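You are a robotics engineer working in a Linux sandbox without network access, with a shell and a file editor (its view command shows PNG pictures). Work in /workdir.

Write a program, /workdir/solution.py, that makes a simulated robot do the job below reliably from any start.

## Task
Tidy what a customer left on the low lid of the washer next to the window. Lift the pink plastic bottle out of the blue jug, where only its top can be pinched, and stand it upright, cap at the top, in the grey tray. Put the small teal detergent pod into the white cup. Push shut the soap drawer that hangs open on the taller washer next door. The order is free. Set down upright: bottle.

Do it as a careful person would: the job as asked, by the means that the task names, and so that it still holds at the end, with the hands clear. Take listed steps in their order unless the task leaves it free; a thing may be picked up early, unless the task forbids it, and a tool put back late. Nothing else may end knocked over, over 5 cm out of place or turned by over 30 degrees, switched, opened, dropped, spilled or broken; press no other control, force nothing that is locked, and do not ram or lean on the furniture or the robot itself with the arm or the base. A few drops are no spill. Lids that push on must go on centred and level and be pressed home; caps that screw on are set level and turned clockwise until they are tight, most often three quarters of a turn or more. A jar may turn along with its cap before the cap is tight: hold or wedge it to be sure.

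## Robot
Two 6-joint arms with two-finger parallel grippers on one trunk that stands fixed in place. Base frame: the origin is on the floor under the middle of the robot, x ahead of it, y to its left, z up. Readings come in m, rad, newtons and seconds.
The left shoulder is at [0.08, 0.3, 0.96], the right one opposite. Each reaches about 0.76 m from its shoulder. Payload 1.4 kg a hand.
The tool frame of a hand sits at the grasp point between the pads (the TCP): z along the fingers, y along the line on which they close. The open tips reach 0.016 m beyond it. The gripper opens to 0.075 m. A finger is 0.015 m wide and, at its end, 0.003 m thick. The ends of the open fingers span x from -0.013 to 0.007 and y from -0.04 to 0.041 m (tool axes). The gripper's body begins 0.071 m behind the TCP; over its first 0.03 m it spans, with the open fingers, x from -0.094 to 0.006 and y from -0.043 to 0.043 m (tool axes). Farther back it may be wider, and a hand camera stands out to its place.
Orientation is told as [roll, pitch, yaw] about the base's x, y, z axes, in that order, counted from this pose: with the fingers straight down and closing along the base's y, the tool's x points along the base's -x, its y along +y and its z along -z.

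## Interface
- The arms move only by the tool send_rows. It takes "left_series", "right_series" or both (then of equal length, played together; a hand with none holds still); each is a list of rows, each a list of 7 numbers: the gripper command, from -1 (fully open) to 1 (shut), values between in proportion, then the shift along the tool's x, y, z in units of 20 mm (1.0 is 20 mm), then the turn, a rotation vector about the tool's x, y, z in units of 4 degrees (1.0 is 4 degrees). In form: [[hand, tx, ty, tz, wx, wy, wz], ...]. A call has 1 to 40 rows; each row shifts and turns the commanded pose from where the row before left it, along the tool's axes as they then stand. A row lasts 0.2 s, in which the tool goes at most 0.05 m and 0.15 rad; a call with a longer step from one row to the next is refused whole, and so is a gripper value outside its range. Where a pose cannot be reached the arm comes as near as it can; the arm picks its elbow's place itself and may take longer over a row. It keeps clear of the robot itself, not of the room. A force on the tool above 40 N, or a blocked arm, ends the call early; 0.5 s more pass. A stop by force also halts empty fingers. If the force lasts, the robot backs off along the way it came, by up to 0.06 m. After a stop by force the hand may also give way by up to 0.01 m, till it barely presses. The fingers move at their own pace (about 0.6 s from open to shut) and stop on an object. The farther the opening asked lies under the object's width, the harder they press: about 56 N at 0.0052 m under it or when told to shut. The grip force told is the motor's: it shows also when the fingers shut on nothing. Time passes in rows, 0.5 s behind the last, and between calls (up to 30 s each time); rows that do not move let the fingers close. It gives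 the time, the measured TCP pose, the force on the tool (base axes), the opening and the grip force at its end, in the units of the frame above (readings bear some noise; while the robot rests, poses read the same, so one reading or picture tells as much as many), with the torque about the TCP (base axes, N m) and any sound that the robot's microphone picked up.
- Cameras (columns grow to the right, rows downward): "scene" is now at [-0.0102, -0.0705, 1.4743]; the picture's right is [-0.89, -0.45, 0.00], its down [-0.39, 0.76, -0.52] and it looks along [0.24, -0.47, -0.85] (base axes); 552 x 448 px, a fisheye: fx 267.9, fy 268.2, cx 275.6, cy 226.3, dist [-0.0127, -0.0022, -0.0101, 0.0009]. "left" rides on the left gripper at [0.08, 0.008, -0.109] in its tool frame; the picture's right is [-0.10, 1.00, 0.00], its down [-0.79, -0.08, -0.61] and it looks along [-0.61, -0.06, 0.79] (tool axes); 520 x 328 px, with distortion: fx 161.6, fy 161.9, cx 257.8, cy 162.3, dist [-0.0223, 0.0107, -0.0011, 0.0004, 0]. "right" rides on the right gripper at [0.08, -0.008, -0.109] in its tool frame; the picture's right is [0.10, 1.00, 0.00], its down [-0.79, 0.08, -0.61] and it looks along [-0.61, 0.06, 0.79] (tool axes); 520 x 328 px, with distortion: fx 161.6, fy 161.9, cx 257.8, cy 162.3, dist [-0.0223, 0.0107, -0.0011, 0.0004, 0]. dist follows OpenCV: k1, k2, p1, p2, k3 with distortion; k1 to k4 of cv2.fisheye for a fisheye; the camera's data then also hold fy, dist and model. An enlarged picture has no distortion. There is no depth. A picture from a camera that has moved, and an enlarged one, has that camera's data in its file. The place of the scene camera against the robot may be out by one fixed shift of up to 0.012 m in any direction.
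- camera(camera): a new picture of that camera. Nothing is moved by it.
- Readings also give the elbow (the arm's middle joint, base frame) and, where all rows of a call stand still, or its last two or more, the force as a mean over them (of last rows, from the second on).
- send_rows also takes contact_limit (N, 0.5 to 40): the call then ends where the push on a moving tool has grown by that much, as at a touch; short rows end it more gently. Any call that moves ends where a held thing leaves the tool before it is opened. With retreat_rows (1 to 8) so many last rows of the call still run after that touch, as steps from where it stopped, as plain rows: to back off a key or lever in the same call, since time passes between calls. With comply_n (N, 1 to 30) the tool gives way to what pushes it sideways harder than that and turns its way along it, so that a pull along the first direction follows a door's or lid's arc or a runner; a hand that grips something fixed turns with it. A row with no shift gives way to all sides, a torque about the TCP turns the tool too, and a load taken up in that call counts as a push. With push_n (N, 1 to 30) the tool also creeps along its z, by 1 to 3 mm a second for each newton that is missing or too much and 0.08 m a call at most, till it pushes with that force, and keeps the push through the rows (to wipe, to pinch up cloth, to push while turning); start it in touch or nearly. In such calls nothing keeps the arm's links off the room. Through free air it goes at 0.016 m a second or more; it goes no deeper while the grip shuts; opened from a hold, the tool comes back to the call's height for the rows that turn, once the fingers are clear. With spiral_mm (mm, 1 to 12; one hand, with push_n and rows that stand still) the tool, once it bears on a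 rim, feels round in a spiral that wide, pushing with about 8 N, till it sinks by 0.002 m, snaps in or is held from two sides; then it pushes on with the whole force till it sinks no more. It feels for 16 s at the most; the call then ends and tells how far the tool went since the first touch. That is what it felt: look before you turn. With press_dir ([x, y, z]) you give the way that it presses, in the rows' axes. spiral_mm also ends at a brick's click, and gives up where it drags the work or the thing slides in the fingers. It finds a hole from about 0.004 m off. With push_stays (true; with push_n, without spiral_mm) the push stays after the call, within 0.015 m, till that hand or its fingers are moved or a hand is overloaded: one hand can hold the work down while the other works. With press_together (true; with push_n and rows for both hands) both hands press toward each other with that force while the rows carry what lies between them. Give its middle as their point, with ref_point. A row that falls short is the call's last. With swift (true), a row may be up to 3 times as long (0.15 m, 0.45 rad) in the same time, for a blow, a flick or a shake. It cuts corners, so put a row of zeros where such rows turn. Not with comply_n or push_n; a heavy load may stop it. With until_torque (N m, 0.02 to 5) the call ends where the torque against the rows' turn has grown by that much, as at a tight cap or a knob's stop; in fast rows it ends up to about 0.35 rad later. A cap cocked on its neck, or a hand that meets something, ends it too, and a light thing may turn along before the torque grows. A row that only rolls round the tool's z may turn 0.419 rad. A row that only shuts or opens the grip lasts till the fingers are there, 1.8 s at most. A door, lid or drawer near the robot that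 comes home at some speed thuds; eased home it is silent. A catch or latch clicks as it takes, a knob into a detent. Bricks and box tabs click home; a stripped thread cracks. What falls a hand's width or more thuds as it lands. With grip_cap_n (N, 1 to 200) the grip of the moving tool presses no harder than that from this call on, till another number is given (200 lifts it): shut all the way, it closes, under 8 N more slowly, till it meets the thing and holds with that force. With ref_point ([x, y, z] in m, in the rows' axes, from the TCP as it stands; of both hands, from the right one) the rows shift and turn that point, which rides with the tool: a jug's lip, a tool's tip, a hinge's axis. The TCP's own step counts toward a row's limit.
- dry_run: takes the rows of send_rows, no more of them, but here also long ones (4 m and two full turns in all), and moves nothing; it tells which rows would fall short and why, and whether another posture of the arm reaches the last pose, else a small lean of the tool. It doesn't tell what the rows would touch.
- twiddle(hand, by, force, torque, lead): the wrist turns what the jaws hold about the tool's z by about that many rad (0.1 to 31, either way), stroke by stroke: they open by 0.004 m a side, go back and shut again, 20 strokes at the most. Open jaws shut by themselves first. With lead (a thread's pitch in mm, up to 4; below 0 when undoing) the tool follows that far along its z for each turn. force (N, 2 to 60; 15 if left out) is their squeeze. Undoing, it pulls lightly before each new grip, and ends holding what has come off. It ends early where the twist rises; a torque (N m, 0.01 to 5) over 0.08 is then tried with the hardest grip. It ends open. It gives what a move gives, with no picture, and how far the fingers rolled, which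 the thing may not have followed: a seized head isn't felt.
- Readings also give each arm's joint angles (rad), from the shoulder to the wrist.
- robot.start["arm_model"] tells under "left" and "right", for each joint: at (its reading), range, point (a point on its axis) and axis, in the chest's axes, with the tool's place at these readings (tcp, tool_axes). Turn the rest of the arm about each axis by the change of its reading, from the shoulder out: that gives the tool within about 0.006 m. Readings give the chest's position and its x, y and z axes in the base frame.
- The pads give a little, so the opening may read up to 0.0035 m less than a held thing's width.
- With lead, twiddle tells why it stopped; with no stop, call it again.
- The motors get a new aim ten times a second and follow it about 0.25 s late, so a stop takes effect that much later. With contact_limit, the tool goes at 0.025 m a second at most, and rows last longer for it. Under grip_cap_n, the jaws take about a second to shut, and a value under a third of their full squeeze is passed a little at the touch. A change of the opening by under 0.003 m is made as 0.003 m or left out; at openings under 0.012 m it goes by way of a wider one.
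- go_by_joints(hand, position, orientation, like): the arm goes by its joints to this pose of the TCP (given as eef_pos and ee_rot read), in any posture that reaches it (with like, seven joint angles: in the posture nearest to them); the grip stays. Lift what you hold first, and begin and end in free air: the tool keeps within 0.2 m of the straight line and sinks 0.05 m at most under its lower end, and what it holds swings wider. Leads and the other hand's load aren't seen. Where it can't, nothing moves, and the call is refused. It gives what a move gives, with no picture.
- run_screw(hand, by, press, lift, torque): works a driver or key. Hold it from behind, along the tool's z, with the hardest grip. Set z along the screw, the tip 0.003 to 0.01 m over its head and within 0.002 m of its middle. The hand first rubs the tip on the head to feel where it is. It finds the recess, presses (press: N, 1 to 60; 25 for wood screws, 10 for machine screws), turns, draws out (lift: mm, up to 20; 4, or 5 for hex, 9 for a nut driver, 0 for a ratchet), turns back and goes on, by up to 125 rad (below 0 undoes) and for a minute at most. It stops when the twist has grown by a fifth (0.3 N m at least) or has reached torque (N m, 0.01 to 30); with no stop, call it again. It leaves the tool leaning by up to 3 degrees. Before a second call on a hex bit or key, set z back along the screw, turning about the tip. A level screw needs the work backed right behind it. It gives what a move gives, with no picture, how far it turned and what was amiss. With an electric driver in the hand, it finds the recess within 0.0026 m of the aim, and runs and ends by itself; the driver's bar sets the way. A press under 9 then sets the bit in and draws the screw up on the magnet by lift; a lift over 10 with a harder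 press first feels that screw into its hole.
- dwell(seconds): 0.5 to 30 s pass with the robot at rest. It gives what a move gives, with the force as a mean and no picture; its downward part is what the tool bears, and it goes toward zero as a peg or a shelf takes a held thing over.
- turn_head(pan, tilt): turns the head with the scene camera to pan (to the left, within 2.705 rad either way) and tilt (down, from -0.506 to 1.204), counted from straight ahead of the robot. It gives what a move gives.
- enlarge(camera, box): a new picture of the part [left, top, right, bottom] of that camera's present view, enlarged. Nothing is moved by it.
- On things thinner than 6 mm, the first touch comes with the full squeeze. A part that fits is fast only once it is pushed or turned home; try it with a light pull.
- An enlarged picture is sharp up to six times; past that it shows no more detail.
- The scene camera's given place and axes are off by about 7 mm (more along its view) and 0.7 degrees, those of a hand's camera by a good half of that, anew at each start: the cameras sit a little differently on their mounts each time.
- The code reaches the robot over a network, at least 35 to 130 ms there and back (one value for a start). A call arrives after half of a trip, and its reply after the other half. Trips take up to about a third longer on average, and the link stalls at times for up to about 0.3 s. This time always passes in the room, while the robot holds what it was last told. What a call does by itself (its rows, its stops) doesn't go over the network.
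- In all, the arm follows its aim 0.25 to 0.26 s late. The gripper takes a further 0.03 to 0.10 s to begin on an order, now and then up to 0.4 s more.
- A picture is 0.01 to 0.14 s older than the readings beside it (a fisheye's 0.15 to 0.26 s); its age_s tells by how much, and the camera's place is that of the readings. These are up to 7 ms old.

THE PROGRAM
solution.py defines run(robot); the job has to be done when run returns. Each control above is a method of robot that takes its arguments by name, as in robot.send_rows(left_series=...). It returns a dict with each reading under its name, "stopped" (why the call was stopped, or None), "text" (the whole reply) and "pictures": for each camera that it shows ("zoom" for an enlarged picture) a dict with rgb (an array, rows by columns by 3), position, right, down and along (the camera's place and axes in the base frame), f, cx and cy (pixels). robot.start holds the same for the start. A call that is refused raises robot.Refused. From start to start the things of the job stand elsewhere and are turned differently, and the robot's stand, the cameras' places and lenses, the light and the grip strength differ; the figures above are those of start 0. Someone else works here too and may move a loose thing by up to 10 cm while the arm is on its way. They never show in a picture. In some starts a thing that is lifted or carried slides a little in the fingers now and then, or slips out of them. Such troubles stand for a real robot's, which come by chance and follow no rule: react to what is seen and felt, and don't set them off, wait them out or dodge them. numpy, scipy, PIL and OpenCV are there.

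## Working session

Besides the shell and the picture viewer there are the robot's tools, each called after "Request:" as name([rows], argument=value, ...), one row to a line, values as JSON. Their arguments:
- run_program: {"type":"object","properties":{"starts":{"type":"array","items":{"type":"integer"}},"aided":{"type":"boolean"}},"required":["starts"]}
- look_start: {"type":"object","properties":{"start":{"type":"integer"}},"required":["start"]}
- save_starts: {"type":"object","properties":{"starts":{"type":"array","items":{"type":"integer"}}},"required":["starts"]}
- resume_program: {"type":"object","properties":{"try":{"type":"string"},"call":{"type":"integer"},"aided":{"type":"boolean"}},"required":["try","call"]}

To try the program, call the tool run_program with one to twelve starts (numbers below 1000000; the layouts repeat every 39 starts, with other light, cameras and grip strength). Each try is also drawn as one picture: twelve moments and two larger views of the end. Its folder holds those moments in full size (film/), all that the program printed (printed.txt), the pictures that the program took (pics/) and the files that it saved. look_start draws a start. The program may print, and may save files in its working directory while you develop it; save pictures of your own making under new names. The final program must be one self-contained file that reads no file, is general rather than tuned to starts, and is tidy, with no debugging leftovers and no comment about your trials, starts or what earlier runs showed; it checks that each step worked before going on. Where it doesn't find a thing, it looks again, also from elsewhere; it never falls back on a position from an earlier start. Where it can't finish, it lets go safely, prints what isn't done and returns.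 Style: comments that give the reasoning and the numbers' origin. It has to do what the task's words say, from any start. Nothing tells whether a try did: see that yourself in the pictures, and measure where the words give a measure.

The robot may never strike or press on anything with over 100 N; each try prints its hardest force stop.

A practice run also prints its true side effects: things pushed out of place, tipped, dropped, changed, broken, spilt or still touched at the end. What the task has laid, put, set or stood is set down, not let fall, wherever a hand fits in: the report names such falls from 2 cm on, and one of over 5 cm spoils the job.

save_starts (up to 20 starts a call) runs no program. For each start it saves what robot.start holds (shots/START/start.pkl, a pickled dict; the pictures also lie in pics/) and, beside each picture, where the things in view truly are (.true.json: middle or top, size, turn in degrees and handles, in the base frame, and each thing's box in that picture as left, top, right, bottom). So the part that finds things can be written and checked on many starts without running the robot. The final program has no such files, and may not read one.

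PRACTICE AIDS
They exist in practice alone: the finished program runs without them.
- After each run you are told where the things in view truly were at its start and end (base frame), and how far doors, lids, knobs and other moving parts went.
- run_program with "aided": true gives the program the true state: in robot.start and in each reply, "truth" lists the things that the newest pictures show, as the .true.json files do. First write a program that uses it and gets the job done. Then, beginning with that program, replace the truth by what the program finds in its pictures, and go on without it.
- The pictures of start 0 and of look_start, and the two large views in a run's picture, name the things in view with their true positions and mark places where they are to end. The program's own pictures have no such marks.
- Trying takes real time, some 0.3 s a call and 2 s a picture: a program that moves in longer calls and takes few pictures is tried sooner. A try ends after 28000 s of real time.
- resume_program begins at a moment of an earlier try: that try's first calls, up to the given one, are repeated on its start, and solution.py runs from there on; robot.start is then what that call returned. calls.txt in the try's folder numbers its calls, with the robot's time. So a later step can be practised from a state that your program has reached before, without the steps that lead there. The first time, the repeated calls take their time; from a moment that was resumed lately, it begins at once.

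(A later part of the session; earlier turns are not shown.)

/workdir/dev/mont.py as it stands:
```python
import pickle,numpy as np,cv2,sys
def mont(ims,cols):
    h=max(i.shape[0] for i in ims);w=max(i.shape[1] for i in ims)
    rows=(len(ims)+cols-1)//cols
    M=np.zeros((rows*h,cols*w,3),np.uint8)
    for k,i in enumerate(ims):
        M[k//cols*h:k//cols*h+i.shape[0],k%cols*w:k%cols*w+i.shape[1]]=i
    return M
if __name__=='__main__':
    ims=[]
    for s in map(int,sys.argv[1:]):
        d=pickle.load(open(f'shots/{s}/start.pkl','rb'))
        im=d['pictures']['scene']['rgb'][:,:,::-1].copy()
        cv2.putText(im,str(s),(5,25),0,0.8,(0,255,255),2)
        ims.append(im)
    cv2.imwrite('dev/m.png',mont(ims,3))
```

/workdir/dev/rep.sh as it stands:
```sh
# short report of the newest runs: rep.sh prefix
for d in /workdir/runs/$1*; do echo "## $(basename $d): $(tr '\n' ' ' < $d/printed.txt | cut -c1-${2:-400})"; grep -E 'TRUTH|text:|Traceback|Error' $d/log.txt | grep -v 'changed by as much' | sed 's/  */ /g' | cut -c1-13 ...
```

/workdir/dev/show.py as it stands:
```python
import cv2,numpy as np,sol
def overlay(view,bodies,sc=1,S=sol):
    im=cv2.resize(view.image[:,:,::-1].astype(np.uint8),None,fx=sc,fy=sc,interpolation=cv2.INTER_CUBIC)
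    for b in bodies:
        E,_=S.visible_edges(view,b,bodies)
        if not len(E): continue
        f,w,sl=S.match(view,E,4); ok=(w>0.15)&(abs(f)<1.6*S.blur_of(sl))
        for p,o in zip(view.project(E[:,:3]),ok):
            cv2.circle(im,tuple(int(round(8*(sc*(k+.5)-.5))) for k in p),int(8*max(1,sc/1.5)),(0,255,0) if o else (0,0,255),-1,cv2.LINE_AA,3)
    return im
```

Request:
run_program(starts=[74,39,55,69,70,53,40,46,51,60], aided=true)

```text
start 74: the program ran to its end; ended at 262 s after 170 calls; force stops 0; side effects: none; picture: runs/014_start74/film.png
truly, at the start (base frame, m): opened softener bottle middle [0.691, -0.132, 1.008], turned -84.0 degrees; counter catch tray middle [0.704, 0.108, 0.935], turned 13.0 degrees; detergent pod middle [0.719, -0.217, 0.914], turned -5.0 degrees; dosing cup middle [0.702, -0.339, 0.948], turned -83.0 degrees; washer 3 soap drawer middle [0.468, 0.298, 0.794], slid to 0.1 (shut 0.0, open 0.15); washer 3 stop key middle [0.505, 0.43, 0.934], slid to -0.0 (shut 0.0, open 0.003); washer 3 start key middle [0.499, 0.48, 0.934], slid to -0.0 (shut 0.0, open 0.003); washer 4 soap drawer middle [0.644, -0.377, 0.794], slid to 0.0 (shut 0.0, open 0.15); wringer drip jug middle [0.691, -0.132, 0.97], turned -84.0 degrees; washer 3 rinse key middle [0.485, 0.604, 0.927], slid to -0.0 (shut 0.0, open 0.003); washer 3 quick key middle [0.481, 0.637, 0.927], slid to -0.0 (shut 0.0, open 0.003); washer 4 door middle [0.565, -0.114, 0.572], turned to 0.0 degrees (shut 0.0, open 92.0); lid middle [0.691, -0.132, 1.099], turned -84.0 degrees
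truly, at the end (base frame, m): opened softener bottle middle [0.694, -0.117, 1.008], turned -80.0 degrees; counter catch tray middle [0.704, 0.108, 0.935], turned 13.0 degrees; dosing cup middle [0.696, -0.338, 0.948], turned -85.0 degrees; washer 3 soap drawer middle [0.568, 0.309, 0.794], slid to -0.0 (shut 0.0, open 0.15); washer 3 rinse key middle [0.485, 0.604, 0.927], slid to -0.0 (shut 0.0, open 0.003); washer 3 start key middle [0.499, 0.48, 0.934], slid to -0.0 (shut 0.0, open 0.003); washer 3 cold key middle [0.486, 0.638, 0.959], slid to -0.0 (shut 0.0, open 0.003); washer 3 quick key middle [0.481, 0.637, 0.927], slid to -0.0 (shut 0.0, open 0.003); washer 3 stop key middle [0.505, 0.43, 0.934], slid to -0.0 (shut 0.0, open 0.003); washer 3 warm key middle [0.482, 0.672, 0.959], slid to -0.0 (shut 0.0, open 0.003); washer 3 gentle key middle [0.477, 0.671, 0.927], slid to -0.0 (shut 0.0, open 0.003); washer 3 hot key middle [0.478, 0.706, 0.959], slid to -0.0 (shut 0.0, open 0.003); washer 3 normal key middle [0.473, 0.705, 0.927], slid to -0.0 (shut 0.0, open 0.003); washer 4 soap drawer middle [0.644, -0.377, 0.794], slid to 0.0 (shut 0.0, open 0.15); washer 3 vault lock middle [0.495, 0.821, 0.93], turned to 0.0 degrees (shut 0.0, open 90.0)
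truly, parts that move: washer 3 soap drawer slides from 0 (shut) to 150 (open) mm: 100 at the start, -0 to 100 on the way, -0 at the end; washer 3 stop key slides from 0 (shut) to 3 (open) mm: -0 at the start, -0 to -0 on the way, -0 at the end; washer 3 start key slides from 0 (shut) to 3 (open) mm: -0 at the start, -0 to -0 on the way, -0 at the end; washer 4 soap drawer slides from 0 (shut) to 150 (open) mm: 0 at the start, 0 to 0 on the way, 0 at the end; washer 3 rinse key slides from 0 (shut) to 3 (open) mm: -0 at the start, -0 to -0 on the way, -0 at the end; washer 3 quick key slides from 0 (shut) to 3 (open) mm: -0 at the start, -0 to -0 on the way, -0 at the end; washer 4 door turns from 0 (shut) to 92 (open) degrees: 0 at the start, 0 to 0 on the way, 0 at the end; washer 3 cold key slides from 0 (shut) to 3 (open) mm: -0 at the start, -0 to -0 on the way, -0 at the end
Looking again: the right arm finds no steady way to the pod.
Looking again: not found: cup.
Looking again: not found: cup.
Looking again: not found: cup.
Looking again: not found: cup.
Looking again: not found: cup.
Not done: bottle

start 39: the program ran to its end; ended at 241 s after 159 calls; force stops 0; side effects: none; picture: runs/014_start39/film.png
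truly, at the start (base frame, m): opened softener bottle middle [0.379, -0.652, 1.008], turned -129.0 degrees; counter catch tray middle [0.481, -0.464, 0.935], turned -80.0 degrees; detergent pod middle [0.282, -0.766, 0.914], turned -93.0 degrees; dosing cup middle [0.189, -0.81, 0.948], turned -132.0 degrees; washer 3 soap drawer middle [0.551, -0.168, 0.794], slid to 0.1 (shut 0.0, open 0.15); washer 3 stop key middle [0.671, -0.101, 0.934], slid to -0.0 (shut 0.0, open 0.003); wringer drip jug middle [0.379, -0.652, 0.97], turned -129.0 degrees; washer 4 quick key middle [0.679, -0.548, 0.964], slid to -0.0 (shut 0.0, open 0.003); washer 4 gentle key middle [0.701, -0.522, 0.964], slid to -0.0 (shut 0.0, open 0.003); washer 4 rinse key middle [0.657, -0.574, 0.964], slid to -0.0 (shut 0.0, open 0.003); washer 4 normal key middle [0.722, -0.496, 0.964], slid to -0.0 (shut 0.0, open 0.003); washer 3 start key middle [0.703, -0.063, 0.934], slid to -0.0 (shut 0.0, open 0.003); washer 4 door middle [0.324, -0.525, 0.572], turned to 0.0 degrees (shut 0.0, open 92.0); lid middle [0.379, -0.652, 1.099], turned -129.0 degrees
truly, at the end (base frame, m): opened softener bottle middle [0.497, -0.463, 1.008], turned -102.0 degrees; counter catch tray middle [0.481, -0.464, 0.935], turned -80.0 degrees; dosing cup middle [0.19, -0.812, 0.948], turned -132.0 degrees; washer 3 soap drawer middle [0.628, -0.231, 0.794], slid to 0.0 (shut 0.0, open 0.15); washer 4 soap drawer middle [0.192, -0.765, 0.794], slid to 0.0 (shut 0.0, open 0.15); wringer drip jug middle [0.378, -0.651, 0.97], turned -130.0 degrees
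truly, parts that move: washer 3 soap drawer slides from 0 (shut) to 150 (open) mm: 100 at the start, -0 to 100 on the way, 0 at the end; washer 3 stop key slides from 0 (shut) to 3 (open) mm: -0 at the start, -0 to -0 on the way, -0 at the end; washer 4 quick key slides from 0 (shut) to 3 (open) mm: -0 at the start, -0 to -0 on the way, -0 at the end; washer 4 gentle key slides from 0 (shut) to 3 (open) mm: -0 at the start, -0 to -0 on the way, -0 at the end; washer 4 rinse key slides from 0 (shut) to 3 (open) mm: -0 at the start, -0 to -0 on the way, -0 at the end; washer 4 normal key slides from 0 (shut) to 3 (open) mm: -0 at the start, -0 to -0 on the way, -0 at the end; washer 3 start key slides from 0 (shut) to 3 (open) mm: -0 at the start, -0 to -0 on the way, -0 at the end; washer 4 door turns from 0 (shut) to 92 (open) degrees: 0 at the start, 0 to 0 on the way, 0 at the end
Looking again: not found: cup.
All done.

start 55: the program ran to its end; ended at 213 s after 144 calls; force stops 0; side effects: none; picture: runs/014_start55/film.png
truly, at the start (base frame, m): opened softener bottle middle [0.523, -0.517, 1.008], turned -129.0 degrees; counter catch tray middle [0.672, -0.318, 0.935], turned -104.0 degrees; detergent pod middle [0.486, -0.637, 0.914], turned -98.0 degrees; dosing cup middle [0.303, -0.665, 0.948], turned -119.0 degrees; washer 3 soap drawer middle [0.681, -0.049, 0.794], slid to 0.1 (shut 0.0, open 0.15); washer 4 soap drawer middle [0.323, -0.647, 0.794], slid to 0.0 (shut 0.0, open 0.15); wringer drip jug middle [0.523, -0.517, 0.97], turned -129.0 degrees; lid middle [0.523, -0.517, 1.099], turned -129.0 degrees
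truly, at the end (base frame, m): opened softener bottle middle [0.656, -0.312, 1.008], turned -106.0 degrees; counter catch tray middle [0.672, -0.318, 0.935], turned -104.0 degrees; dosing cup middle [0.305, -0.667, 0.948], turned -120.0 degrees; washer 3 soap drawer middle [0.758, -0.112, 0.794], slid to 0.0 (shut 0.0, open 0.15); washer 4 soap drawer middle [0.323, -0.647, 0.794], slid to 0.0 (shut 0.0, open 0.15); wringer drip jug middle [0.522, -0.516, 0.97], turned -129.0 degrees
truly, parts that move: washer 3 soap drawer slides from 0 (shut) to 150 (open) mm: 100 at the start, 0 to 100 on the way, 0 at the end; washer 4 soap drawer slides from 0 (shut) to 150 (open) mm: 0 at the start, 0 to 0 on the way, 0 at the end; washer 4 stop key slides from 0 (shut) to 3 (open) mm: -0 at the start, -0 to -0 on the way, -0 at the end; washer 4 start key slides from 0 (shut) to 3 (open) mm: -0 at the start, -0 to -0 on the way, -0 at the end; washer 4 vault lock turns from 0 (shut) to 90 (open) degrees: 0 at the start, 0 to 0 on the way, 0 at the end; washer 4 coin vault slides from 0 (shut) to 160 (open) mm: 0 at the start, 0 to 0 on the way, 0 at the end; washer 3 stop key slides from 0 (shut) to 3 (open) mm: -0 at the start, -0 to -0 on the way, -0 at the end; washer 3 start key slides from 0 (shut) to 3 (open) mm: -0 at the start, -0 to -0 on the way, -0 at the end
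All done.

start 69: the program ran to its end; ended at 199 s after 148 calls; force stops 0; side effects: none; picture: runs/014_start69/film.png
truly, at the start (base frame, m): opened softener bottle middle [0.654, -0.315, 1.008], turned -94.0 degrees; counter catch tray middle [0.633, -0.069, 0.935], turned -72.0 degrees; dosing cup middle [0.577, -0.419, 0.948], turned 138.0 degrees; washer 3 soap drawer middle [0.518, 0.193, 0.794], slid to 0.1 (shut 0.0, open 0.15); wringer drip jug middle [0.654, -0.315, 0.97], turned -94.0 degrees; washer 3 rinse key middle [0.591, 0.491, 0.927], slid to -0.0 (shut 0.0, open 0.003); washer 4 soap drawer middle [0.566, -0.503, 0.794], slid to 0.0 (shut 0.0, open 0.15); washer 3 quick key middle [0.594, 0.525, 0.927], slid to -0.0 (shut 0.0, open 0.003); washer 3 cold key middle [0.599, 0.524, 0.959], slid to -0.0 (shut 0.0, open 0.003); washer 3 gentle key middle [0.596, 0.558, 0.927], slid to -0.0 (shut 0.0, open 0.003); lid middle [0.654, -0.315, 1.099], turned -94.0 degrees; washer 3 warm key middle [0.601, 0.558, 0.959], slid to -0.0 (shut 0.0, open 0.003); washer 4 door middle [0.537, -0.23, 0.572], turned to 0.0 degrees (shut 0.0, open 92.0); washer 3 normal key middle [0.599, 0.592, 0.927], slid to -0.0 (shut 0.0, open 0.003); washer 3 hot key middle [0.604, 0.592, 0.959], slid to -0.0 (shut 0.0, open 0.003); washer 3 door middle [0.589, 0.458, 0.572], turned to 0.0 degrees (shut 0.0, open 112.0)
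truly, at the end (base frame, m): opened softener bottle middle [0.626, -0.073, 1.008], turned -71.0 degrees; counter catch tray middle [0.633, -0.069, 0.935], turned -72.0 degrees; dosing cup middle [0.582, -0.422, 0.948], turned 137.0 degrees; washer 3 soap drawer middle [0.618, 0.185, 0.794], slid to -0.0 (shut 0.0, open 0.15); washer 3 start key middle [0.583, 0.366, 0.934], slid to -0.0 (shut 0.0, open 0.003); washer 3 stop key middle [0.579, 0.316, 0.934], slid to -0.0 (shut 0.0, open 0.003); washer 3 rinse key middle [0.591, 0.491, 0.927], slid to -0.0 (shut 0.0, open 0.003); washer 3 cold key middle [0.599, 0.524, 0.959], slid to -0.0 (shut 0.0, open 0.003); washer 3 quick key middle [0.594, 0.525, 0.927], slid to -0.0 (shut 0.0, open 0.003); washer 3 warm key middle [0.601, 0.558, 0.959], slid to -0.0 (shut 0.0, open 0.003); washer 3 gentle key middle [0.596, 0.558, 0.927], slid to -0.0 (shut 0.0, open 0.003); washer 4 soap drawer middle [0.566, -0.503, 0.794], slid to 0.0 (shut 0.0, open 0.15); washer 3 hot key middle [0.604, 0.592, 0.959], slid to -0.0 (shut 0.0, open 0.003); washer 3 normal key middle [0.599, 0.592, 0.927], slid to -0.0 (shut 0.0, open 0.003); wringer drip jug middle [0.651, -0.314, 0.97], turned -95.0 degrees
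truly, parts that move: washer 3 soap drawer slides from 0 (shut) to 150 (open) mm: 100 at the start, -0 to 100 on the way, -0 at the end; washer 3 rinse key slides from 0 (shut) to 3 (open) mm: -0 at the start, -0 to -0 on the way, -0 at the end; washer 4 soap drawer slides from 0 (shut) to 150 (open) mm: 0 at the start, 0 to 0 on the way, 0 at the end; washer 3 quick key slides from 0 (shut) to 3 (open) mm: -0 at the start, -0 to -0 on the way, -0 at the end; washer 3 cold key slides from 0 (shut) to 3 (open) mm: -0 at the start, -0 to -0 on the way, -0 at the end; washer 3 gentle key slides from 0 (shut) to 3 (open) mm: -0 at the start, -0 to -0 on the way, -0 at the end; washer 3 warm key slides from 0 (shut) to 3 (open) mm: -0 at the start, -0 to -0 on the way, -0 at the end; washer 4 door turns from 0 (shut) to 92 (open) degrees: 0 at the start, 0 to 0 on the way, 0 at the end
All done.

start 70: the program ran to its end; ended at 215 s after 160 calls; force stops 0; side effects: none; picture: runs/014_start70/film.png
truly, at the start (base frame, m): opened softener bottle middle [0.725, -0.126, 1.008], turned -91.0 degrees; counter catch tray middle [0.744, 0.081, 0.935], turned 172.0 degrees; detergent pod middle [0.611, -0.359, 0.914], turned -161.0 degrees; dosing cup middle [0.725, -0.379, 0.948], turned -24.0 degrees; washer 3 soap drawer middle [0.561, 0.27, 0.794], slid to 0.1 (shut 0.0, open 0.15); washer 3 stop key middle [0.615, 0.396, 0.934], slid to -0.0 (shut 0.0, open 0.003); washer 3 start key middle [0.616, 0.446, 0.934], slid to -0.0 (shut 0.0, open 0.003); washer 4 soap drawer middle [0.644, -0.422, 0.794], slid to 0.0 (shut 0.0, open 0.15); washer 3 rinse key middle [0.618, 0.571, 0.927], slid to -0.0 (shut 0.0, open 0.003); wringer drip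 jug middle [0.725, -0.126, 0.97], turned -91.0 degrees; washer 3 quick key middle [0.619, 0.605, 0.927], slid to -0.0 (shut 0.0, open 0.003); washer 3 cold key middle [0.624, 0.605, 0.959], slid to -0.0 (shut 0.0, open 0.003); washer 4 door middle [0.602, -0.151, 0.572], turned to 0.0 degrees (shut 0.0, open 92.0); washer 3 gentle key middle [0.62, 0.639, 0.927], slid to -0.0 (shut 0.0, open 0.003); lid middle [0.725, -0.126, 1.099], turned -91.0 degrees
truly, at the end (base frame, m): opened softener bottle middle [0.718, 0.043, 1.008], turned -78.0 degrees; counter catch tray middle [0.744, 0.081, 0.935], turned 172.0 degrees; dosing cup middle [0.725, -0.378, 0.948], turned -23.0 degrees; washer 3 soap drawer middle [0.661, 0.267, 0.794], slid to -0.0 (shut 0.0, open 0.15); washer 3 start key middle [0.616, 0.446, 0.934], slid to -0.0 (shut 0.0, open 0.003); washer 3 stop key middle [0.615, 0.396, 0.934], slid to -0.0 (shut 0.0, open 0.003); washer 3 rinse key middle [0.618, 0.571, 0.927], slid to -0.0 (shut 0.0, open 0.003); washer 3 cold key middle [0.624, 0.605, 0.959], slid to -0.0 (shut 0.0, open 0.003); washer 3 quick key middle [0.619, 0.605, 0.927], slid to -0.0 (shut 0.0, open 0.003); washer 4 soap drawer middle [0.644, -0.422, 0.794], slid to 0.0 (shut 0.0, open 0.15); washer 3 warm key middle [0.625, 0.639, 0.959], slid to -0.0 (shut 0.0, open 0.003); washer 3 gentle key middle [0.62, 0.639, 0.927], slid to -0.0 (shut 0.0, open 0.003); washer 3 hot key middle [0.626, 0.673, 0.959], slid to -0.0 (shut 0.0, open 0.003); washer 3 normal key middle [0.621, 0.673, 0.927], slid to -0.0 (shut 0.0, open 0.003)
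truly, parts that move: washer 3 soap drawer slides from 0 (shut) to 150 (open) mm: 100 at the start, -0 to 100 on the way, -0 at the end; washer 3 stop key slides from 0 (shut) to 3 (open) mm: -0 at the start, -0 to -0 on the way, -0 at the end; washer 3 start key slides from 0 (shut) to 3 (open) mm: -0 at the start, -0 to -0 on the way, -0 at the end; washer 4 soap drawer slides from 0 (shut) to 150 (open) mm: 0 at the start, 0 to 0 on the way, 0 at the end; washer 3 rinse key slides from 0 (shut) to 3 (open) mm: -0 at the start, -0 to -0 on the way, -0 at the end; washer 3 quick key slides from 0 (shut) to 3 (open) mm: -0 at the start, -0 to -0 on the way, -0 at the end; washer 3 cold key slides from 0 (shut) to 3 (open) mm: -0 at the start, -0 to -0 on the way, -0 at the end; washer 4 door turns from 0 (shut) to 92 (open) degrees: 0 at the start, 0 to 0 on the way, 0 at the end
All done.

start 53: the program ran to its end; ended at 156 s after 113 calls; force stops 1, the hardest at 40 N; side effects: none; picture: runs/014_start53/film.png
truly, at the start (base frame, m): opened softener bottle middle [0.676, -0.202, 1.008], turned -89.0 degrees; counter catch tray middle [0.73, 0.072, 0.935], turned 174.0 degrees; dosing cup middle [0.59, -0.379, 0.948], turned 84.0 degrees; washer 3 soap drawer middle [0.492, 0.276, 0.794], slid to 0.1 (shut 0.0, open 0.15); washer 3 stop key middle [0.54, 0.404, 0.934], slid to -0.0 (shut 0.0, open 0.003); washer 3 start key middle [0.539, 0.454, 0.934], slid to -0.0 (shut 0.0, open 0.003); washer 4 soap drawer middle [0.607, -0.412, 0.794], slid to 0.0 (shut 0.0, open 0.15); wringer drip jug middle [0.676, -0.202, 0.97], turned -89.0 degrees; washer 3 rinse key middle [0.535, 0.579, 0.927], slid to -0.0 (shut 0.0, open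 0.003); lid middle [0.676, -0.202, 1.099], turned -89.0 degrees; washer 4 door middle [0.552, -0.143, 0.572], turned to 0.0 degrees (shut 0.0, open 92.0); washer 3 door middle [0.536, 0.547, 0.572], turned to 0.0 degrees (shut 0.0, open 112.0)
truly, at the end (base frame, m): opened softener bottle middle [0.716, 0.044, 1.008], turned -70.0 degrees; counter catch tray middle [0.73, 0.072, 0.935], turned 174.0 degrees; detergent pod middle [0.679, -0.388, 0.914], turned -145.0 degrees; dosing cup middle [0.59, -0.379, 0.948], turned 84.0 degrees; washer 3 soap drawer middle [0.592, 0.278, 0.794], slid to -0.0 (shut 0.0, open 0.15); washer 3 start key middle [0.539, 0.454, 0.934], slid to -0.0 (shut 0.0, open 0.003); washer 3 stop key middle [0.54, 0.404, 0.934], slid to -0.0 (shut 0.0, open 0.003); washer 3 rinse key middle [0.535, 0.579, 0.927], slid to -0.0 (shut 0.0, open 0.003); washer 3 cold key middle [0.539, 0.613, 0.959], slid to -0.0 (shut 0.0, open 0.003); washer 3 quick key middle [0.534, 0.613, 0.927], slid to -0.0 (shut 0.0, open 0.003); washer 3 warm key middle [0.539, 0.647, 0.959], slid to -0.0 (shut 0.0, open 0.003); washer 3 gentle key middle [0.533, 0.647, 0.927], slid to -0.0 (shut 0.0, open 0.003); washer 3 hot key middle [0.538, 0.681, 0.959], slid to -0.0 (shut 0.0, open 0.003); washer 3 normal key middle [0.533, 0.681, 0.927], slid to -0.0 (shut 0.0, open 0.003); washer 4 soap drawer middle [0.607, -0.412, 0.794], slid to 0.0 (shut 0.0, open 0.15); wringer drip jug middle [0.674, -0.202, 0.97], turned -89.0 degrees
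truly, parts that move: washer 3 soap drawer slides from 0 (shut) to 150 (open) mm: 100 at the start, -0 to 100 on the way, -0 at the end; washer 3 stop key slides from 0 (shut) to 3 (open) mm: -0 at the start, -0 to -0 on the way, -0 at the end; washer 3 start key slides from 0 (shut) to 3 (open) mm: -0 at the start, -0 to -0 on the way, -0 at the end; washer 4 soap drawer slides from 0 (shut) to 150 (open) mm: 0 at the start, 0 to 0 on the way, 0 at the end; washer 3 rinse key slides from 0 (shut) to 3 (open) mm: -0 at the start, -0 to -0 on the way, -0 at the end; washer 4 door turns from 0 (shut) to 92 (open) degrees: 0 at the start, 0 to 0 on the way, 0 at the end; washer 3 door turns from 0 (shut) to 112 (open) degrees: 0 at the start, 0 to 0 on the way, 0 at the end; washer 3 cold key slides from 0 (shut) to 3 (open) mm: -0 at the start, -0 to -0 on the way, -0 at the end
Looking again: the left arm has no way to the pod.
Looking again: the left arm has no way to the pod.
Looking again: the left arm has no way to the pod.
Looking again: the left arm has no way to the pod.
Looking again: the left arm has no way to the pod.
Not done: pod

start 40: the program ran to its end; ended at 190 s after 135 calls; force stops 0; side effects: none; picture: runs/014_start40/film.png
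truly, at the start (base frame, m): opened softener bottle middle [0.429, -0.603, 1.008], turned -131.0 degrees; counter catch tray middle [0.58, -0.476, 0.935], turned -156.0 degrees; detergent pod middle [0.329, -0.716, 0.914], turned 74.0 degrees; dosing cup middle [0.261, -0.68, 0.948], turned 46.0 degrees; washer 3 soap drawer middle [0.592, -0.155, 0.794], slid to 0.1 (shut 0.0, open 0.15); washer 4 soap drawer middle [0.21, -0.738, 0.794], slid to 0.0 (shut 0.0, open 0.15); wringer drip jug middle [0.429, -0.603, 0.97], turned -131.0 degrees; lid middle [0.429, -0.603, 1.099], turned -131.0 degrees; washer 4 door middle [0.352, -0.503, 0.572], turned to 0.0 degrees (shut 0.0, open 92.0)
truly, at the end (base frame, m): opened softener bottle middle [0.589, -0.494, 1.008], turned -112.0 degrees; counter catch tray middle [0.58, -0.476, 0.935], turned -156.0 degrees; dosing cup middle [0.263, -0.683, 0.948], turned 46.0 degrees; washer 3 soap drawer middle [0.667, -0.221, 0.794], slid to 0.0 (shut 0.0, open 0.15); washer 4 soap drawer middle [0.21, -0.738, 0.794], slid to 0.0 (shut 0.0, open 0.15); wringer drip jug middle [0.428, -0.601, 0.97], turned -132.0 degrees
truly, parts that move: washer 3 soap drawer slides from 0 (shut) to 150 (open) mm: 100 at the start, -0 to 100 on the way, 0 at the end; washer 4 soap drawer slides from 0 (shut) to 150 (open) mm: 0 at the start, 0 to 0 on the way, 0 at the end; washer 4 door turns from 0 (shut) to 92 (open) degrees: 0 at the start, 0 to 0 on the way, 0 at the end; washer 3 stop key slides from 0 (shut) to 3 (open) mm: -0 at the start, -0 to -0 on the way, -0 at the end; washer 3 start key slides from 0 (shut) to 3 (open) mm: -0 at the start, -0 to -0 on the way, -0 at the end; washer 3 rinse key slides from 0 (shut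) to 3 (open) mm: -0 at the start, -0 to -0 on the way, -0 at the end; washer 3 quick key slides from 0 (shut) to 3 (open) mm: -0 at the start, -0 to -0 on the way, -0 at the end; washer 3 cold key slides from 0 (shut) to 3 (open) mm: -0 at the start, -0 to -0 on the way, -0 at the end
All done.

start 46: the program ran to its end; ended at 198 s after 137 calls; force stops 0; side effects: none; picture: runs/014_start46/film.png
truly, at the start (base frame, m): opened softener bottle middle [0.741, -0.057, 1.008], turned -87.0 degrees; counter catch tray middle [0.692, 0.121, 0.935], turned -93.0 degrees; detergent pod middle [0.614, -0.03, 0.914], turned 145.0 degrees; dosing cup middle [0.732, -0.184, 0.948], turned 42.0 degrees; washer 3 soap drawer middle [0.483, 0.266, 0.794], slid to 0.1 (shut 0.0, open 0.15); washer 3 stop key middle [0.527, 0.396, 0.934], slid to -0.0 (shut 0.0, open 0.003); washer 3 start key middle [0.524, 0.446, 0.934], slid to -0.0 (shut 0.0, open 0.003); washer 4 soap drawer middle [0.622, -0.417, 0.794], slid to 0.0 (shut 0.0, open 0.15); washer 4 door middle [0.558, -0.15, 0.572], turned to 0.0 degrees (shut 0.0, open 92.0); washer 3 door middle [0.519, 0.539, 0.572], turned to 0.0 degrees (shut 0.0, open 112.0); wringer drip jug middle [0.741, -0.057, 0.97], turned -87.0 degrees
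truly, at the end (base frame, m): opened softener bottle middle [0.661, 0.108, 1.008], turned -81.0 degrees; counter catch tray middle [0.692, 0.121, 0.935], turned -93.0 degrees; detergent pod middle [0.724, -0.186, 0.928]; dosing cup middle [0.727, -0.186, 0.948], turned 44.0 degrees; washer 3 soap drawer middle [0.583, 0.272, 0.794], slid to -0.0 (shut 0.0, open 0.15); washer 3 start key middle [0.524, 0.446, 0.934], slid to -0.0 (shut 0.0, open 0.003); washer 3 stop key middle [0.527, 0.396, 0.934], slid to -0.0 (shut 0.0, open 0.003); washer 3 rinse key middle [0.516, 0.571, 0.927], slid to -0.0 (shut 0.0, open 0.003); washer 3 cold key middle [0.519, 0.605, 0.959], slid to -0.0 (shut 0.0, open 0.003); washer 3 quick key middle [0.514, 0.605, 0.927], slid to -0.0 (shut 0.0, open 0.003); washer 3 warm key middle [0.518, 0.639, 0.959], slid to -0.0 (shut 0.0, open 0.003); washer 3 gentle key middle [0.512, 0.639, 0.927], slid to -0.0 (shut 0.0, open 0.003); washer 3 hot key middle [0.516, 0.673, 0.959], slid to -0.0 (shut 0.0, open 0.003); washer 3 normal key middle [0.511, 0.673, 0.927], slid to -0.0 (shut 0.0, open 0.003); washer 4 soap drawer middle [0.622, -0.417, 0.794], slid to 0.0 (shut 0.0, open 0.15); washer 3 vault lock middle [0.538, 0.788, 0.93], turned to 0.0 degrees (shut 0.0, open 90.0)
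truly, parts that move: washer 3 soap drawer slides from 0 (shut) to 150 (open) mm: 100 at the start, -0 to 100 on the way, -0 at the end; washer 3 stop key slides from 0 (shut) to 3 (open) mm: -0 at the start, -0 to -0 on the way, -0 at the end; washer 3 start key slides from 0 (shut) to 3 (open) mm: -0 at the start, -0 to -0 on the way, -0 at the end; washer 4 soap drawer slides from 0 (shut) to 150 (open) mm: 0 at the start, 0 to 0 on the way, 0 at the end; washer 4 door turns from 0 (shut) to 92 (open) degrees: 0 at the start, 0 to 0 on the way, 0 at the end; washer 3 door turns from 0 (shut) to 112 (open) degrees: 0 at the start, 0 to 0 on the way, 0 at the end; washer 3 rinse key slides from 0 (shut) to 3 (open) mm: -0 at the start, -0 to -0 on the way, -0 at the end; washer 3 cold key slides from 0 (shut) to 3 (open) mm: -0 at the start, -0 to -0 on the way, -0 at the end
All done.

start 51: the program ran to its end; ended at 242 s after 161 calls; force stops 0; side effects: none; picture: runs/014_start51/film.png
truly, at the start (base frame, m): opened softener bottle middle [0.672, -0.115, 1.008], turned -91.0 degrees; counter catch tray middle [0.742, 0.103, 0.935], turned 174.0 degrees; detergent pod middle [0.688, -0.214, 0.914], turned 54.0 degrees; dosing cup middle [0.602, -0.434, 0.948], turned -4.0 degrees; washer 3 soap drawer middle [0.505, 0.289, 0.794], slid to 0.1 (shut 0.0, open 0.15); washer 3 stop key middle [0.558, 0.415, 0.934], slid to -0.0 (shut 0.0, open 0.003); washer 3 start key middle [0.559, 0.465, 0.934], slid to -0.0 (shut 0.0, open 0.003); washer 4 soap drawer middle [0.593, -0.403, 0.794], slid to 0.0 (shut 0.0, open 0.15); washer 3 rinse key middle [0.56, 0.59, 0.927], slid to -0.0 (shut 0.0, open 0.003); wringer drip jug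 middle [0.672, -0.115, 0.97], turned -91.0 degrees; washer 3 quick key middle [0.561, 0.624, 0.927], slid to -0.0 (shut 0.0, open 0.003); washer 4 door middle [0.548, -0.132, 0.572], turned to 0.0 degrees (shut 0.0, open 92.0); lid middle [0.672, -0.115, 1.099], turned -91.0 degrees; washer 3 hot key middle [0.567, 0.692, 0.959], slid to -0.0 (shut 0.0, open 0.003); washer 3 door middle [0.56, 0.558, 0.572], turned to 0.0 degrees (shut 0.0, open 112.0)
truly, at the end (base frame, m): opened softener bottle middle [0.733, 0.103, 1.008], turned -65.0 degrees; counter catch tray middle [0.742, 0.103, 0.935], turned 174.0 degrees; dosing cup middle [0.597, -0.432, 0.948], turned -3.0 degrees; washer 3 soap drawer middle [0.605, 0.287, 0.794], slid to -0.0 (shut 0.0, open 0.15); washer 3 start key middle [0.559, 0.465, 0.934], slid to -0.0 (shut 0.0, open 0.003); washer 3 rinse key middle [0.56, 0.59, 0.927], slid to -0.0 (shut 0.0, open 0.003); washer 4 soap drawer middle [0.593, -0.403, 0.794], slid to 0.0 (shut 0.0, open 0.15); washer 3 cold key middle [0.566, 0.624, 0.959], slid to -0.0 (shut 0.0, open 0.003); washer 3 quick key middle [0.561, 0.624, 0.927], slid to -0.0 (shut 0.0, open 0.003); washer 3 warm key middle [0.567, 0.658, 0.959], slid to -0.0 (shut 0.0, open 0.003); washer 3 gentle key middle [0.561, 0.658, 0.927], slid to -0.0 (shut 0.0, open 0.003); washer 3 hot key middle [0.567, 0.692, 0.959], slid to -0.0 (shut 0.0, open 0.003); washer 3 normal key middle [0.562, 0.692, 0.927], slid to -0.0 (shut 0.0, open 0.003); wringer drip jug middle [0.67, -0.11, 0.97], turned -91.0 degrees
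truly, parts that move: washer 3 soap drawer slides from 0 (shut) to 150 (open) mm: 100 at the start, -0 to 100 on the way, -0 at the end; washer 3 stop key slides from 0 (shut) to 3 (open) mm: -0 at the start, -0 to -0 on the way, -0 at the end; washer 3 start key slides from 0 (shut) to 3 (open) mm: -0 at the start, -0 to -0 on the way, -0 at the end; washer 4 soap drawer slides from 0 (shut) to 150 (open) mm: 0 at the start, 0 to 0 on the way, 0 at the end; washer 3 rinse key slides from 0 (shut) to 3 (open) mm: -0 at the start, -0 to -0 on the way, -0 at the end; washer 3 quick key slides from 0 (shut) to 3 (open) mm: -0 at the start, -0 to -0 on the way, -0 at the end; washer 4 door turns from 0 (shut) to 92 (open) degrees: 0 at the start, 0 to 0 on the way, 0 at the end; washer 3 hot key slides from 0 (shut) to 3 (open) mm: -0 at the start, -0 to -0 on the way, -0 at the end
Looking again: the right arm has no way to the pod.
All done.

start 60: the program ran to its end; ended at 206 s after 141 calls; force stops 0; side effects: none; picture: runs/014_start60/film.png
truly, at the start (base frame, m): opened softener bottle middle [0.707, -0.13, 1.008], turned -86.0 degrees; counter catch tray middle [0.697, 0.126, 0.935], turned 32.0 degrees; detergent pod middle [0.688, -0.219, 0.914], turned -64.0 degrees; dosing cup middle [0.64, -0.342, 0.948], turned -68.0 degrees; washer 3 soap drawer middle [0.501, 0.309, 0.794], slid to 0.1 (shut 0.0, open 0.15); washer 3 stop key middle [0.543, 0.44, 0.934], slid to -0.0 (shut 0.0, open 0.003); washer 3 start key middle [0.539, 0.49, 0.934], slid to -0.0 (shut 0.0, open 0.003); washer 4 soap drawer middle [0.65, -0.372, 0.794], slid to 0.0 (shut 0.0, open 0.15); wringer drip jug middle [0.707, -0.13, 0.97], turned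 -86.0 degrees; washer 4 door middle [0.582, -0.106, 0.572], turned to 0.0 degrees (shut 0.0, open 92.0); lid middle [0.707, -0.13, 1.099], turned -86.0 degrees; washer 3 door middle [0.532, 0.582, 0.572], turned to 0.0 degrees (shut 0.0, open 112.0)
truly, at the end (base frame, m): opened softener bottle middle [0.683, 0.119, 1.008], turned -67.0 degrees; counter catch tray middle [0.697, 0.126, 0.935], turned 32.0 degrees; dosing cup middle [0.641, -0.343, 0.948], turned -68.0 degrees; washer 3 soap drawer middle [0.601, 0.316, 0.794], slid to -0.0 (shut 0.0, open 0.15); washer 3 start key middle [0.539, 0.49, 0.934], slid to -0.0 (shut 0.0, open 0.003); washer 3 stop key middle [0.543, 0.44, 0.934], slid to -0.0 (shut 0.0, open 0.003); washer 3 rinse key middle [0.529, 0.614, 0.927], slid to -0.0 (shut 0.0, open 0.003); washer 3 cold key middle [0.532, 0.649, 0.959], slid to -0.0 (shut 0.0, open 0.003); washer 3 quick key middle [0.527, 0.648, 0.927], slid to -0.0 (shut 0.0, open 0.003); washer 3 warm key middle [0.53, 0.683, 0.959], slid to -0.0 (shut 0.0, open 0.003); washer 3 gentle key middle [0.524, 0.682, 0.927], slid to -0.0 (shut 0.0, open 0.003); washer 3 hot key middle [0.527, 0.716, 0.959], slid to -0.0 (shut 0.0, open 0.003); washer 3 normal key middle [0.522, 0.716, 0.927], slid to -0.0 (shut 0.0, open 0.003); washer 4 soap drawer middle [0.65, -0.372, 0.794], slid to 0.0 (shut 0.0, open 0.15)
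truly, parts that move: washer 3 soap drawer slides from 0 (shut) to 150 (open) mm: 100 at the start, -0 to 100 on the way, -0 at the end; washer 3 stop key slides from 0 (shut) to 3 (open) mm: -0 at the start, -0 to -0 on the way, -0 at the end; washer 3 start key slides from 0 (shut) to 3 (open) mm: -0 at the start, -0 to -0 on the way, -0 at the end; washer 4 soap drawer slides from 0 (shut) to 150 (open) mm: 0 at the start, 0 to 0 on the way, 0 at the end; washer 4 door turns from 0 (shut) to 92 (open) degrees: 0 at the start, 0 to 0 on the way, 0 at the end; washer 3 door turns from 0 (shut) to 112 (open) degrees: 0 at the start, 0 to 0 on the way, 0 at the end; washer 3 rinse key slides from 0 (shut) to 3 (open) mm: -0 at the start, -0 to -0 on the way, -0 at the end; washer 3 cold key slides from 0 (shut) to 3 (open) mm: -0 at the start, -0 to -0 on the way, -0 at the end
All done.
```

```bash
cd /workdir/dev; sed -i "s/grep -v 'changed by as much'/grep -v 'changed by as much' | grep -v 'row 1 .*held thing left'/" rep.sh; bash rep.sh 014 40; grep -h 'through_mouth pod' ../runs/014*/log.txt | awk '{printf "%s@%s ",$5,$7}'; echo; grep -E '#|!!|==|TRUTH' ../runs/014_start74/log.txt | sed -n '9,200p' | sed 's/draw [^;]*; //; s/  */ /g' | cut -c1-135 | head -60
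```

```text
## 014_start39: Looking again: not found: cup. All done.
 94 147.6 TRUTH jug [-6. 6. 0.] 0
 98 150.9 TRUTH jug [ 4. -3. 0.] 0
## 014_start40: All done. 
107 150.6 TRUTH jug [-7. 6. 0.] 0
110 153.3 TRUTH jug [ 4. -2. 0.] 0
## 014_start46: All done. 
 80 114.8 TRUTH cup [-5. -2. 0.] 0
105 155.3 TRUTH jug [-4. -2. 0.] 0
## 014_start51: Looking again: the right arm has no way 
 43 76.0 TRUTH pod [ 56. -30. 0.] 0
 69 121.2 TRUTH jug [-3. 3. 0.] 0
136 204.9 TRUTH pod [-9. -1. 0.] None
153 223.4 TRUTH cup [-5. 2. 0.] 0
## 014_start53: Looking again: the left arm has no way t
 24 52.2 text: heard: click | stops so far: 1, the hardest at 40 N | stopped in row 10 (left hand): the force on the tool passed i
 25 54.3 text: stops so far: 1, the hardest at 40 N
 26 59.0 text: stops so far: 1, the hardest at 40 N
 27 59.8 text: stops so far: 1, the hardest at 40 N
 32 64.9 text: stops so far: 1, the hardest at 40 N
 33 65.9 text: stops so far: 1, the hardest at 40 N
 35 67.5 text: stops so far: 1, the hardest at 40 N
 36 71.0 text: stops so far: 1, the hardest at 40 N
## 014_start55: All done. 
115 171.3 TRUTH jug [-8. 4. 0.] 0
## 014_start60: All done. 
## 014_start69: All done. 
106 149.2 TRUTH jug [-4. 0. 0.] 0
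## 014_start70: All done. 
## 014_start74: Looking again: the right arm finds no st
 62 92.7 TRUTH pod [-65. -10. 0.] 0
 66 98.3 TRUTH bottle [ 3. 10. 0.] 0
 66 98.3 TRUTH jug [ 4. 10. 0.] 0
133 185.2 TRUTH cup [-6. 1. 0.] 0
0.00@52 0.27@11 0.00@48 0.21@18 0.00@50 0.07@17 0.00@49 0.11@17 0.00@48 0.15@19 0.00@48 0.26@9 0.00@47 0.16@19 0.00@52 0.06@18 0.00@51 0.08@17 
 34 64.9 == put_pod_in_cup
 39 70.1 #9 right jug 62/91 e[-2 2 0]; tray 83/77 e[-1 1 0]; bott 29/58 e[-2 1 1]; cup 100/73 e[0 0 0]; pod 100/74 e[0 0 1]; wash 70/94
 43 76.1 #10 head jug 83/85 e[-2 2 0]; tray 100/93 e[-1 1 0]; bott 27/54 e[-2 1 1]; pod 52/95 e[0 0 1]; wash 51/95
 44 76.1 #11 right jug 77/69 e[-2 2 0]; tray 73/78 e[-1 1 0]; cup 100/72 e[0 0 0]; pod 100/75 e[-2 -1 0]; wash 16/94
 48 80.7 #12 head jug 65/83 e[-2 2 0]; tray 100/90 e[-1 1 0]; bott 25/56 e[-2 1 1]; pod 57/94 e[-2 -1 0]; wash 49/94
 49 80.7 #13 right jug 72/86 e[-2 2 0]; tray 43/87 e[-1 1 0]; bott 7/50 e[-2 1 1]; cup 55/79 e[0 0 0]; pod 100/89 e[-3 1 0]; wash 16/10
 52 84.5 #14 head jug 83/87 e[-2 2 0]; tray 100/91 e[-1 1 0]; bott 27/59 e[-2 1 1]; pod 52/100 e[-3 1 0]; wash 51/94
 53 84.5 #15 right jug 75/77 e[-2 2 0]; tray 73/79 e[-1 1 0]; bott 3/100 e[-2 1 1]; cup 100/80 e[0 0 0]; pod 100/71 e[-4 -1 0]; wash 16
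 56 88.2 #16 head jug 63/83 e[-2 2 0]; tray 100/90 e[-1 1 0]; bott 25/55 e[-2 1 1]; pod 57/82 e[-4 -1 0]; wash 49/94
 57 88.2 #17 right jug 72/83 e[-2 2 0]; tray 46/92 e[-1 1 0]; cup 55/83 e[0 0 0]; pod 100/82 e[-5 1 0]; wash 16/100
 60 92.7 #18 head jug 83/86 e[-2 2 0]; tray 100/90 e[-1 1 0]; bott 27/56 e[-2 1 1]; pod 42/95 e[-5 1 0]; wash 51/94
 61 92.7 #19 right jug 75/85 e[-2 2 0]; tray 78/78 e[-1 1 0]; cup 100/83 e[0 0 0]; pod 100/69 e[-5 0 0]; wash 17/95
 62 92.7 TRUTH pod [-65. -10. 0.] 0
 65 98.3 #20 right jug 58/89 e[-2 1 0]; tray 57/63 e[-1 1 0]; bott 9/99 e[-2 0 1]; cup 80/60 e[0 0 0]; pod 100/41 e[61 3 0]; wash 15/98
 66 98.3 TRUTH bottle [ 3. 10. 0.] 0
 66 98.3 TRUTH jug [ 4. 10. 0.] 0
 73 106.3 #21 right jug 57/71 e[ -8 -12 0]; tray 52/57 e[-1 1 0]; bott 3/12 e[ -8 -13 1]; cup 60/64 e[0 0 0]; pod 100/6 e[61 2 0]; wash
 74 110.4 !! Trouble('the right arm finds no steady way to the pod')
 77 116.4 #22 head jug 80/93 e[-2 2 0]; tray 100/91 e[-1 1 0]; bott 27/78 e[-2 1 1]; cup 100/75 e[0 0 0]; pod 100/96 e[0 1 1]; wash 49/
 77 116.4 == move_bottle
 81 125.5 #23 head jug 48/89 e[-2 2 0]; tray 100/89 e[-1 1 0]; bott 23/74 e[-2 1 1]; wash 45/94
 82 125.5 #24 right jug 42/88 e[-2 2 0]; bott 29/84 e[-1 1 1]; wash 14/98
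 82 125.5 !! Trouble('not found: cup')
 85 132.1 #25 head jug 80/93 e[-2 2 0]; tray 100/92 e[-1 1 0]; bott 26/77 e[-1 1 1]; pod 100/95 e[0 1 1]; cup 100/72 e[ 1 0 -1]; wash 4
 85 132.1 == put_pod_in_cup
 90 139.9 #26 head jug 80/93 e[-2 2 0]; tray 100/89 e[-1 1 0]; bott 26/71 e[-1 1 1]; wash 48/94
 91 139.9 #27 right jug 57/77 e[-2 2 0]; tray 81/81 e[-1 1 0]; pod 100/71 e[-2 1 0]; cup 90/73 e[ 1 0 -1]; wash 22/99
 96 145.5 #28 right jug 58/85 e[-2 2 0]; tray 57/55 e[-1 1 0]; bott 12/88 e[-1 1 1]; pod 100/71 e[-2 2 0]; cup 60/67 e[ 1 0 -1]; wash 1
101 150.8 #29 right jug 53/91 e[-2 2 0]; tray 51/57 e[-1 1 0]; bott 8/78 e[-1 1 1]; pod 100/71 e[-1 2 0]; cup 60/65 e[ 1 0 -1]; wash 14
119 174.9 #30 head jug 80/92 e[-2 2 0]; tray 100/90 e[-1 1 0]; bott 26/86 e[-1 1 1]; cup 29/81 e[ 1 0 -1]; wash 49/94
120 174.9 #31 right jug 37/56 e[-2 2 0]; bott 25/71 e[-1 1 1]; cup 75/86 e[0 0 0]; wash 24/97
123 177.6 #32 right jug 35/76 e[-2 2 0]; bott 22/73 e[-1 1 1]; cup 81/75 e[ 0 0 -1]; wash 25/97
128 181.5 #33 right jug 32/66 e[-2 2 0]; bott 21/75 e[-1 1 1]; cup 80/70 e[ 0 1 -1]; wash 25/98
133 185.2 TRUTH cup [-6. 1. 0.] 0
137 190.6 == look_down
139 196.4 #34 right jug 38/69 e[-2 2 0]; tray 14/37 e[-1 1 0]; bott 25/82 e[-1 1 1]; cup 100/87 e[ 6 -1 -1]; wash 22/97
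141 203.0 #35 head jug 80/93 e[-2 2 0]; tray 100/89 e[-1 1 0]; bott 26/77 e[-1 1 1]; cup 100/75 e[0 1 0]; wash 49/94
141 203.0 == move_bottle
145 211.8 #36 head jug 47/91 e[-2 2 0]; tray 100/89 e[-1 1 0]; bott 23/71 e[-1 1 1]; wash 45/93
146 211.8 #37 right jug 42/83 e[-2 2 0]; bott 26/91 e[-1 1 1]; wash 14/100
146 211.8 !! Trouble('not found: cup')
148 217.7 #38 head jug 80/91 e[-2 2 0]; tray 100/91 e[-1 1 0]; bott 26/80 e[-1 1 1]; cup 100/75 e[0 1 0]; wash 49/94
148 217.7 == move_bottle
152 226.2 #39 head jug 48/91 e[-2 2 0]; tray 100/91 e[-1 1 0]; bott 23/77 e[-1 1 1]; wash 45/92
153 226.2 #40 right jug 42/84 e[-2 2 0]; bott 27/90 e[-1 1 0]; wash 14/98
153 226.2 !! Trouble('not found: cup')
156 232.9 #41 head jug 80/91 e[-2 2 0]; tray 100/89 e[-1 1 0]; bott 26/79 e[-1 1 0]; cup 100/77 e[0 1 0]; wash 49/95
156 232.9 == move_bottle
160 241.6 #42 head jug 47/89 e[-2 2 0]; tray 100/91 e[-1 1 0]; bott 23/77 e[-1 1 0]; wash 45/92
161 241.6 #43 right jug 43/83 e[-2 2 0]; bott 27/90 e[-1 1 0]; wash 14/98
161 241.6 !! Trouble('not found: cup')
164 248.3 #44 head jug 80/91 e[-2 2 0]; tray 100/91 e[-1 1 0]; bott 26/76 e[-1 1 0]; cup 100/76 e[0 1 0]; wash 49/94
164 248.3 == move_bottle
167 256.2 #45 head jug 47/92 e[-2 2 0]; tray 100/88 e[-1 1 0]; bott 23/71 e[-1 1 0]; wash 45/94
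168 256.2 #46 right jug 45/84 e[-2 2 0]; tray 11/98 e[-1 1 0]; bott 26/93 e[-1 1 0]; wash 15/98
168 256.2 !! Trouble('not found: cup')
170 261.9 #47 head jug 80/93 e[-2 2 0]; tray 100/91 e[-1 1 0]; bott 26/81 e[-1 1 0]; cup 100/74 e[0 1 0]; wash 49/94
```

```bash
cd /workdir/dev; python snap.py 2 1.3 014_start74:20,21,23,36r; sed -n '/^ 60 /,/^ 74 /p' ../runs/014_start74/log.txt | grep -v '#' | sed 's/  */ /g' | cut -c1-150;  sed -n '/^ 2[2-5] /p' ../runs/014_start53/log.txt | grep -v '#' | sed 's/  */ /g' | cut -c1-250
```

```text
 61 92.7 look right (0.008, 0.025, 'pod') 0.84 d [ 1.6 2.7 -1. ] [-0.3 -0. -0.2] off [ 0.7 0.6 -1. 1.4 -0.3 1.4] [14 2 -3]
 62 92.7 TRUTH pod [-65. -10. 0.] 0
 64 98.3 glide right n3 at [ 0.115 -0.127 0.945] p52 b0.65 err [ 0.7 -0.7 0.9] lead [ -2 6 -10] F [-14. -1. -2.] gap 0.064 0.0
 65 98.3 look right (0.003, 0.01, 'pod') 0.72 d [-2.6 -3.9 1.3] [ 0.3 -0.1 0.2] off [ 0.5 0.5 -1.1 1.2 -0.4 1.6] [11 0 -3]
 66 98.3 TRUTH bottle [ 3. 10. 0.] 0
 66 98.3 TRUTH jug [ 4. 10. 0.] 0
 72 106.3 glide right n7 at [ 0.123 -0.123 0.925] p51 b0.55 err [ 0.5 0.9 -2.9] lead [0 7 9] F [-2. -0. -3.] gap 0.064 0.1
 73 106.3 look right (0.003, 0.01, 'pod') 0.67 d [ 1.9 -1. -0.7] [ 0. 0.2 -0.2] off [ 0.4 0.5 -1. 1.5 -0.4 1.3] [14 0 -3]
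 73 106.3 search pod ok 0.73 [ 0.086 -0.116 0.905]
 74 110.4 glide right n1 at [ 0.094 -0.126 0.986] p54 b0.75 err [1.4 6.4 1.1] lead [-3 0 7] F [9. 0. 0.] gap 0.064 0.2
 22 42.7 look left (0.003, 0.01, 'drawer') 0.78 d [-1. 0. 0.4] [ 0. 0.1 -0.1] off [-0.2 0.4 -0. 0.3 1.3 -2.2] [-7 -7 3]
 23 49.6 glide left n1 at [-0.048 0.427 0.837] p70 b2.32 err [-1.6 -1. -2.7] lead [4 2 2] F [-4. -1. 3.] gap 0.0 0.5
 24 52.2 text: heard: click | stops so far: 1, the hardest at 40 N | stopped in row 10 (left hand): the force on the tool passed its limit at 40 N (the readings are from after the stop); the commanded pose is now the measured one
 25 54.3 text: stops so far: 1, the hardest at 40 N
 25 54.3 glide left n1 at [-0.104 0.428 0.836] p71 b2.55 err [ 0.4 0.8 -4.3] lead [ 0 -1 4] F [ 3. 1. -7.] gap 0.0 0.2
```

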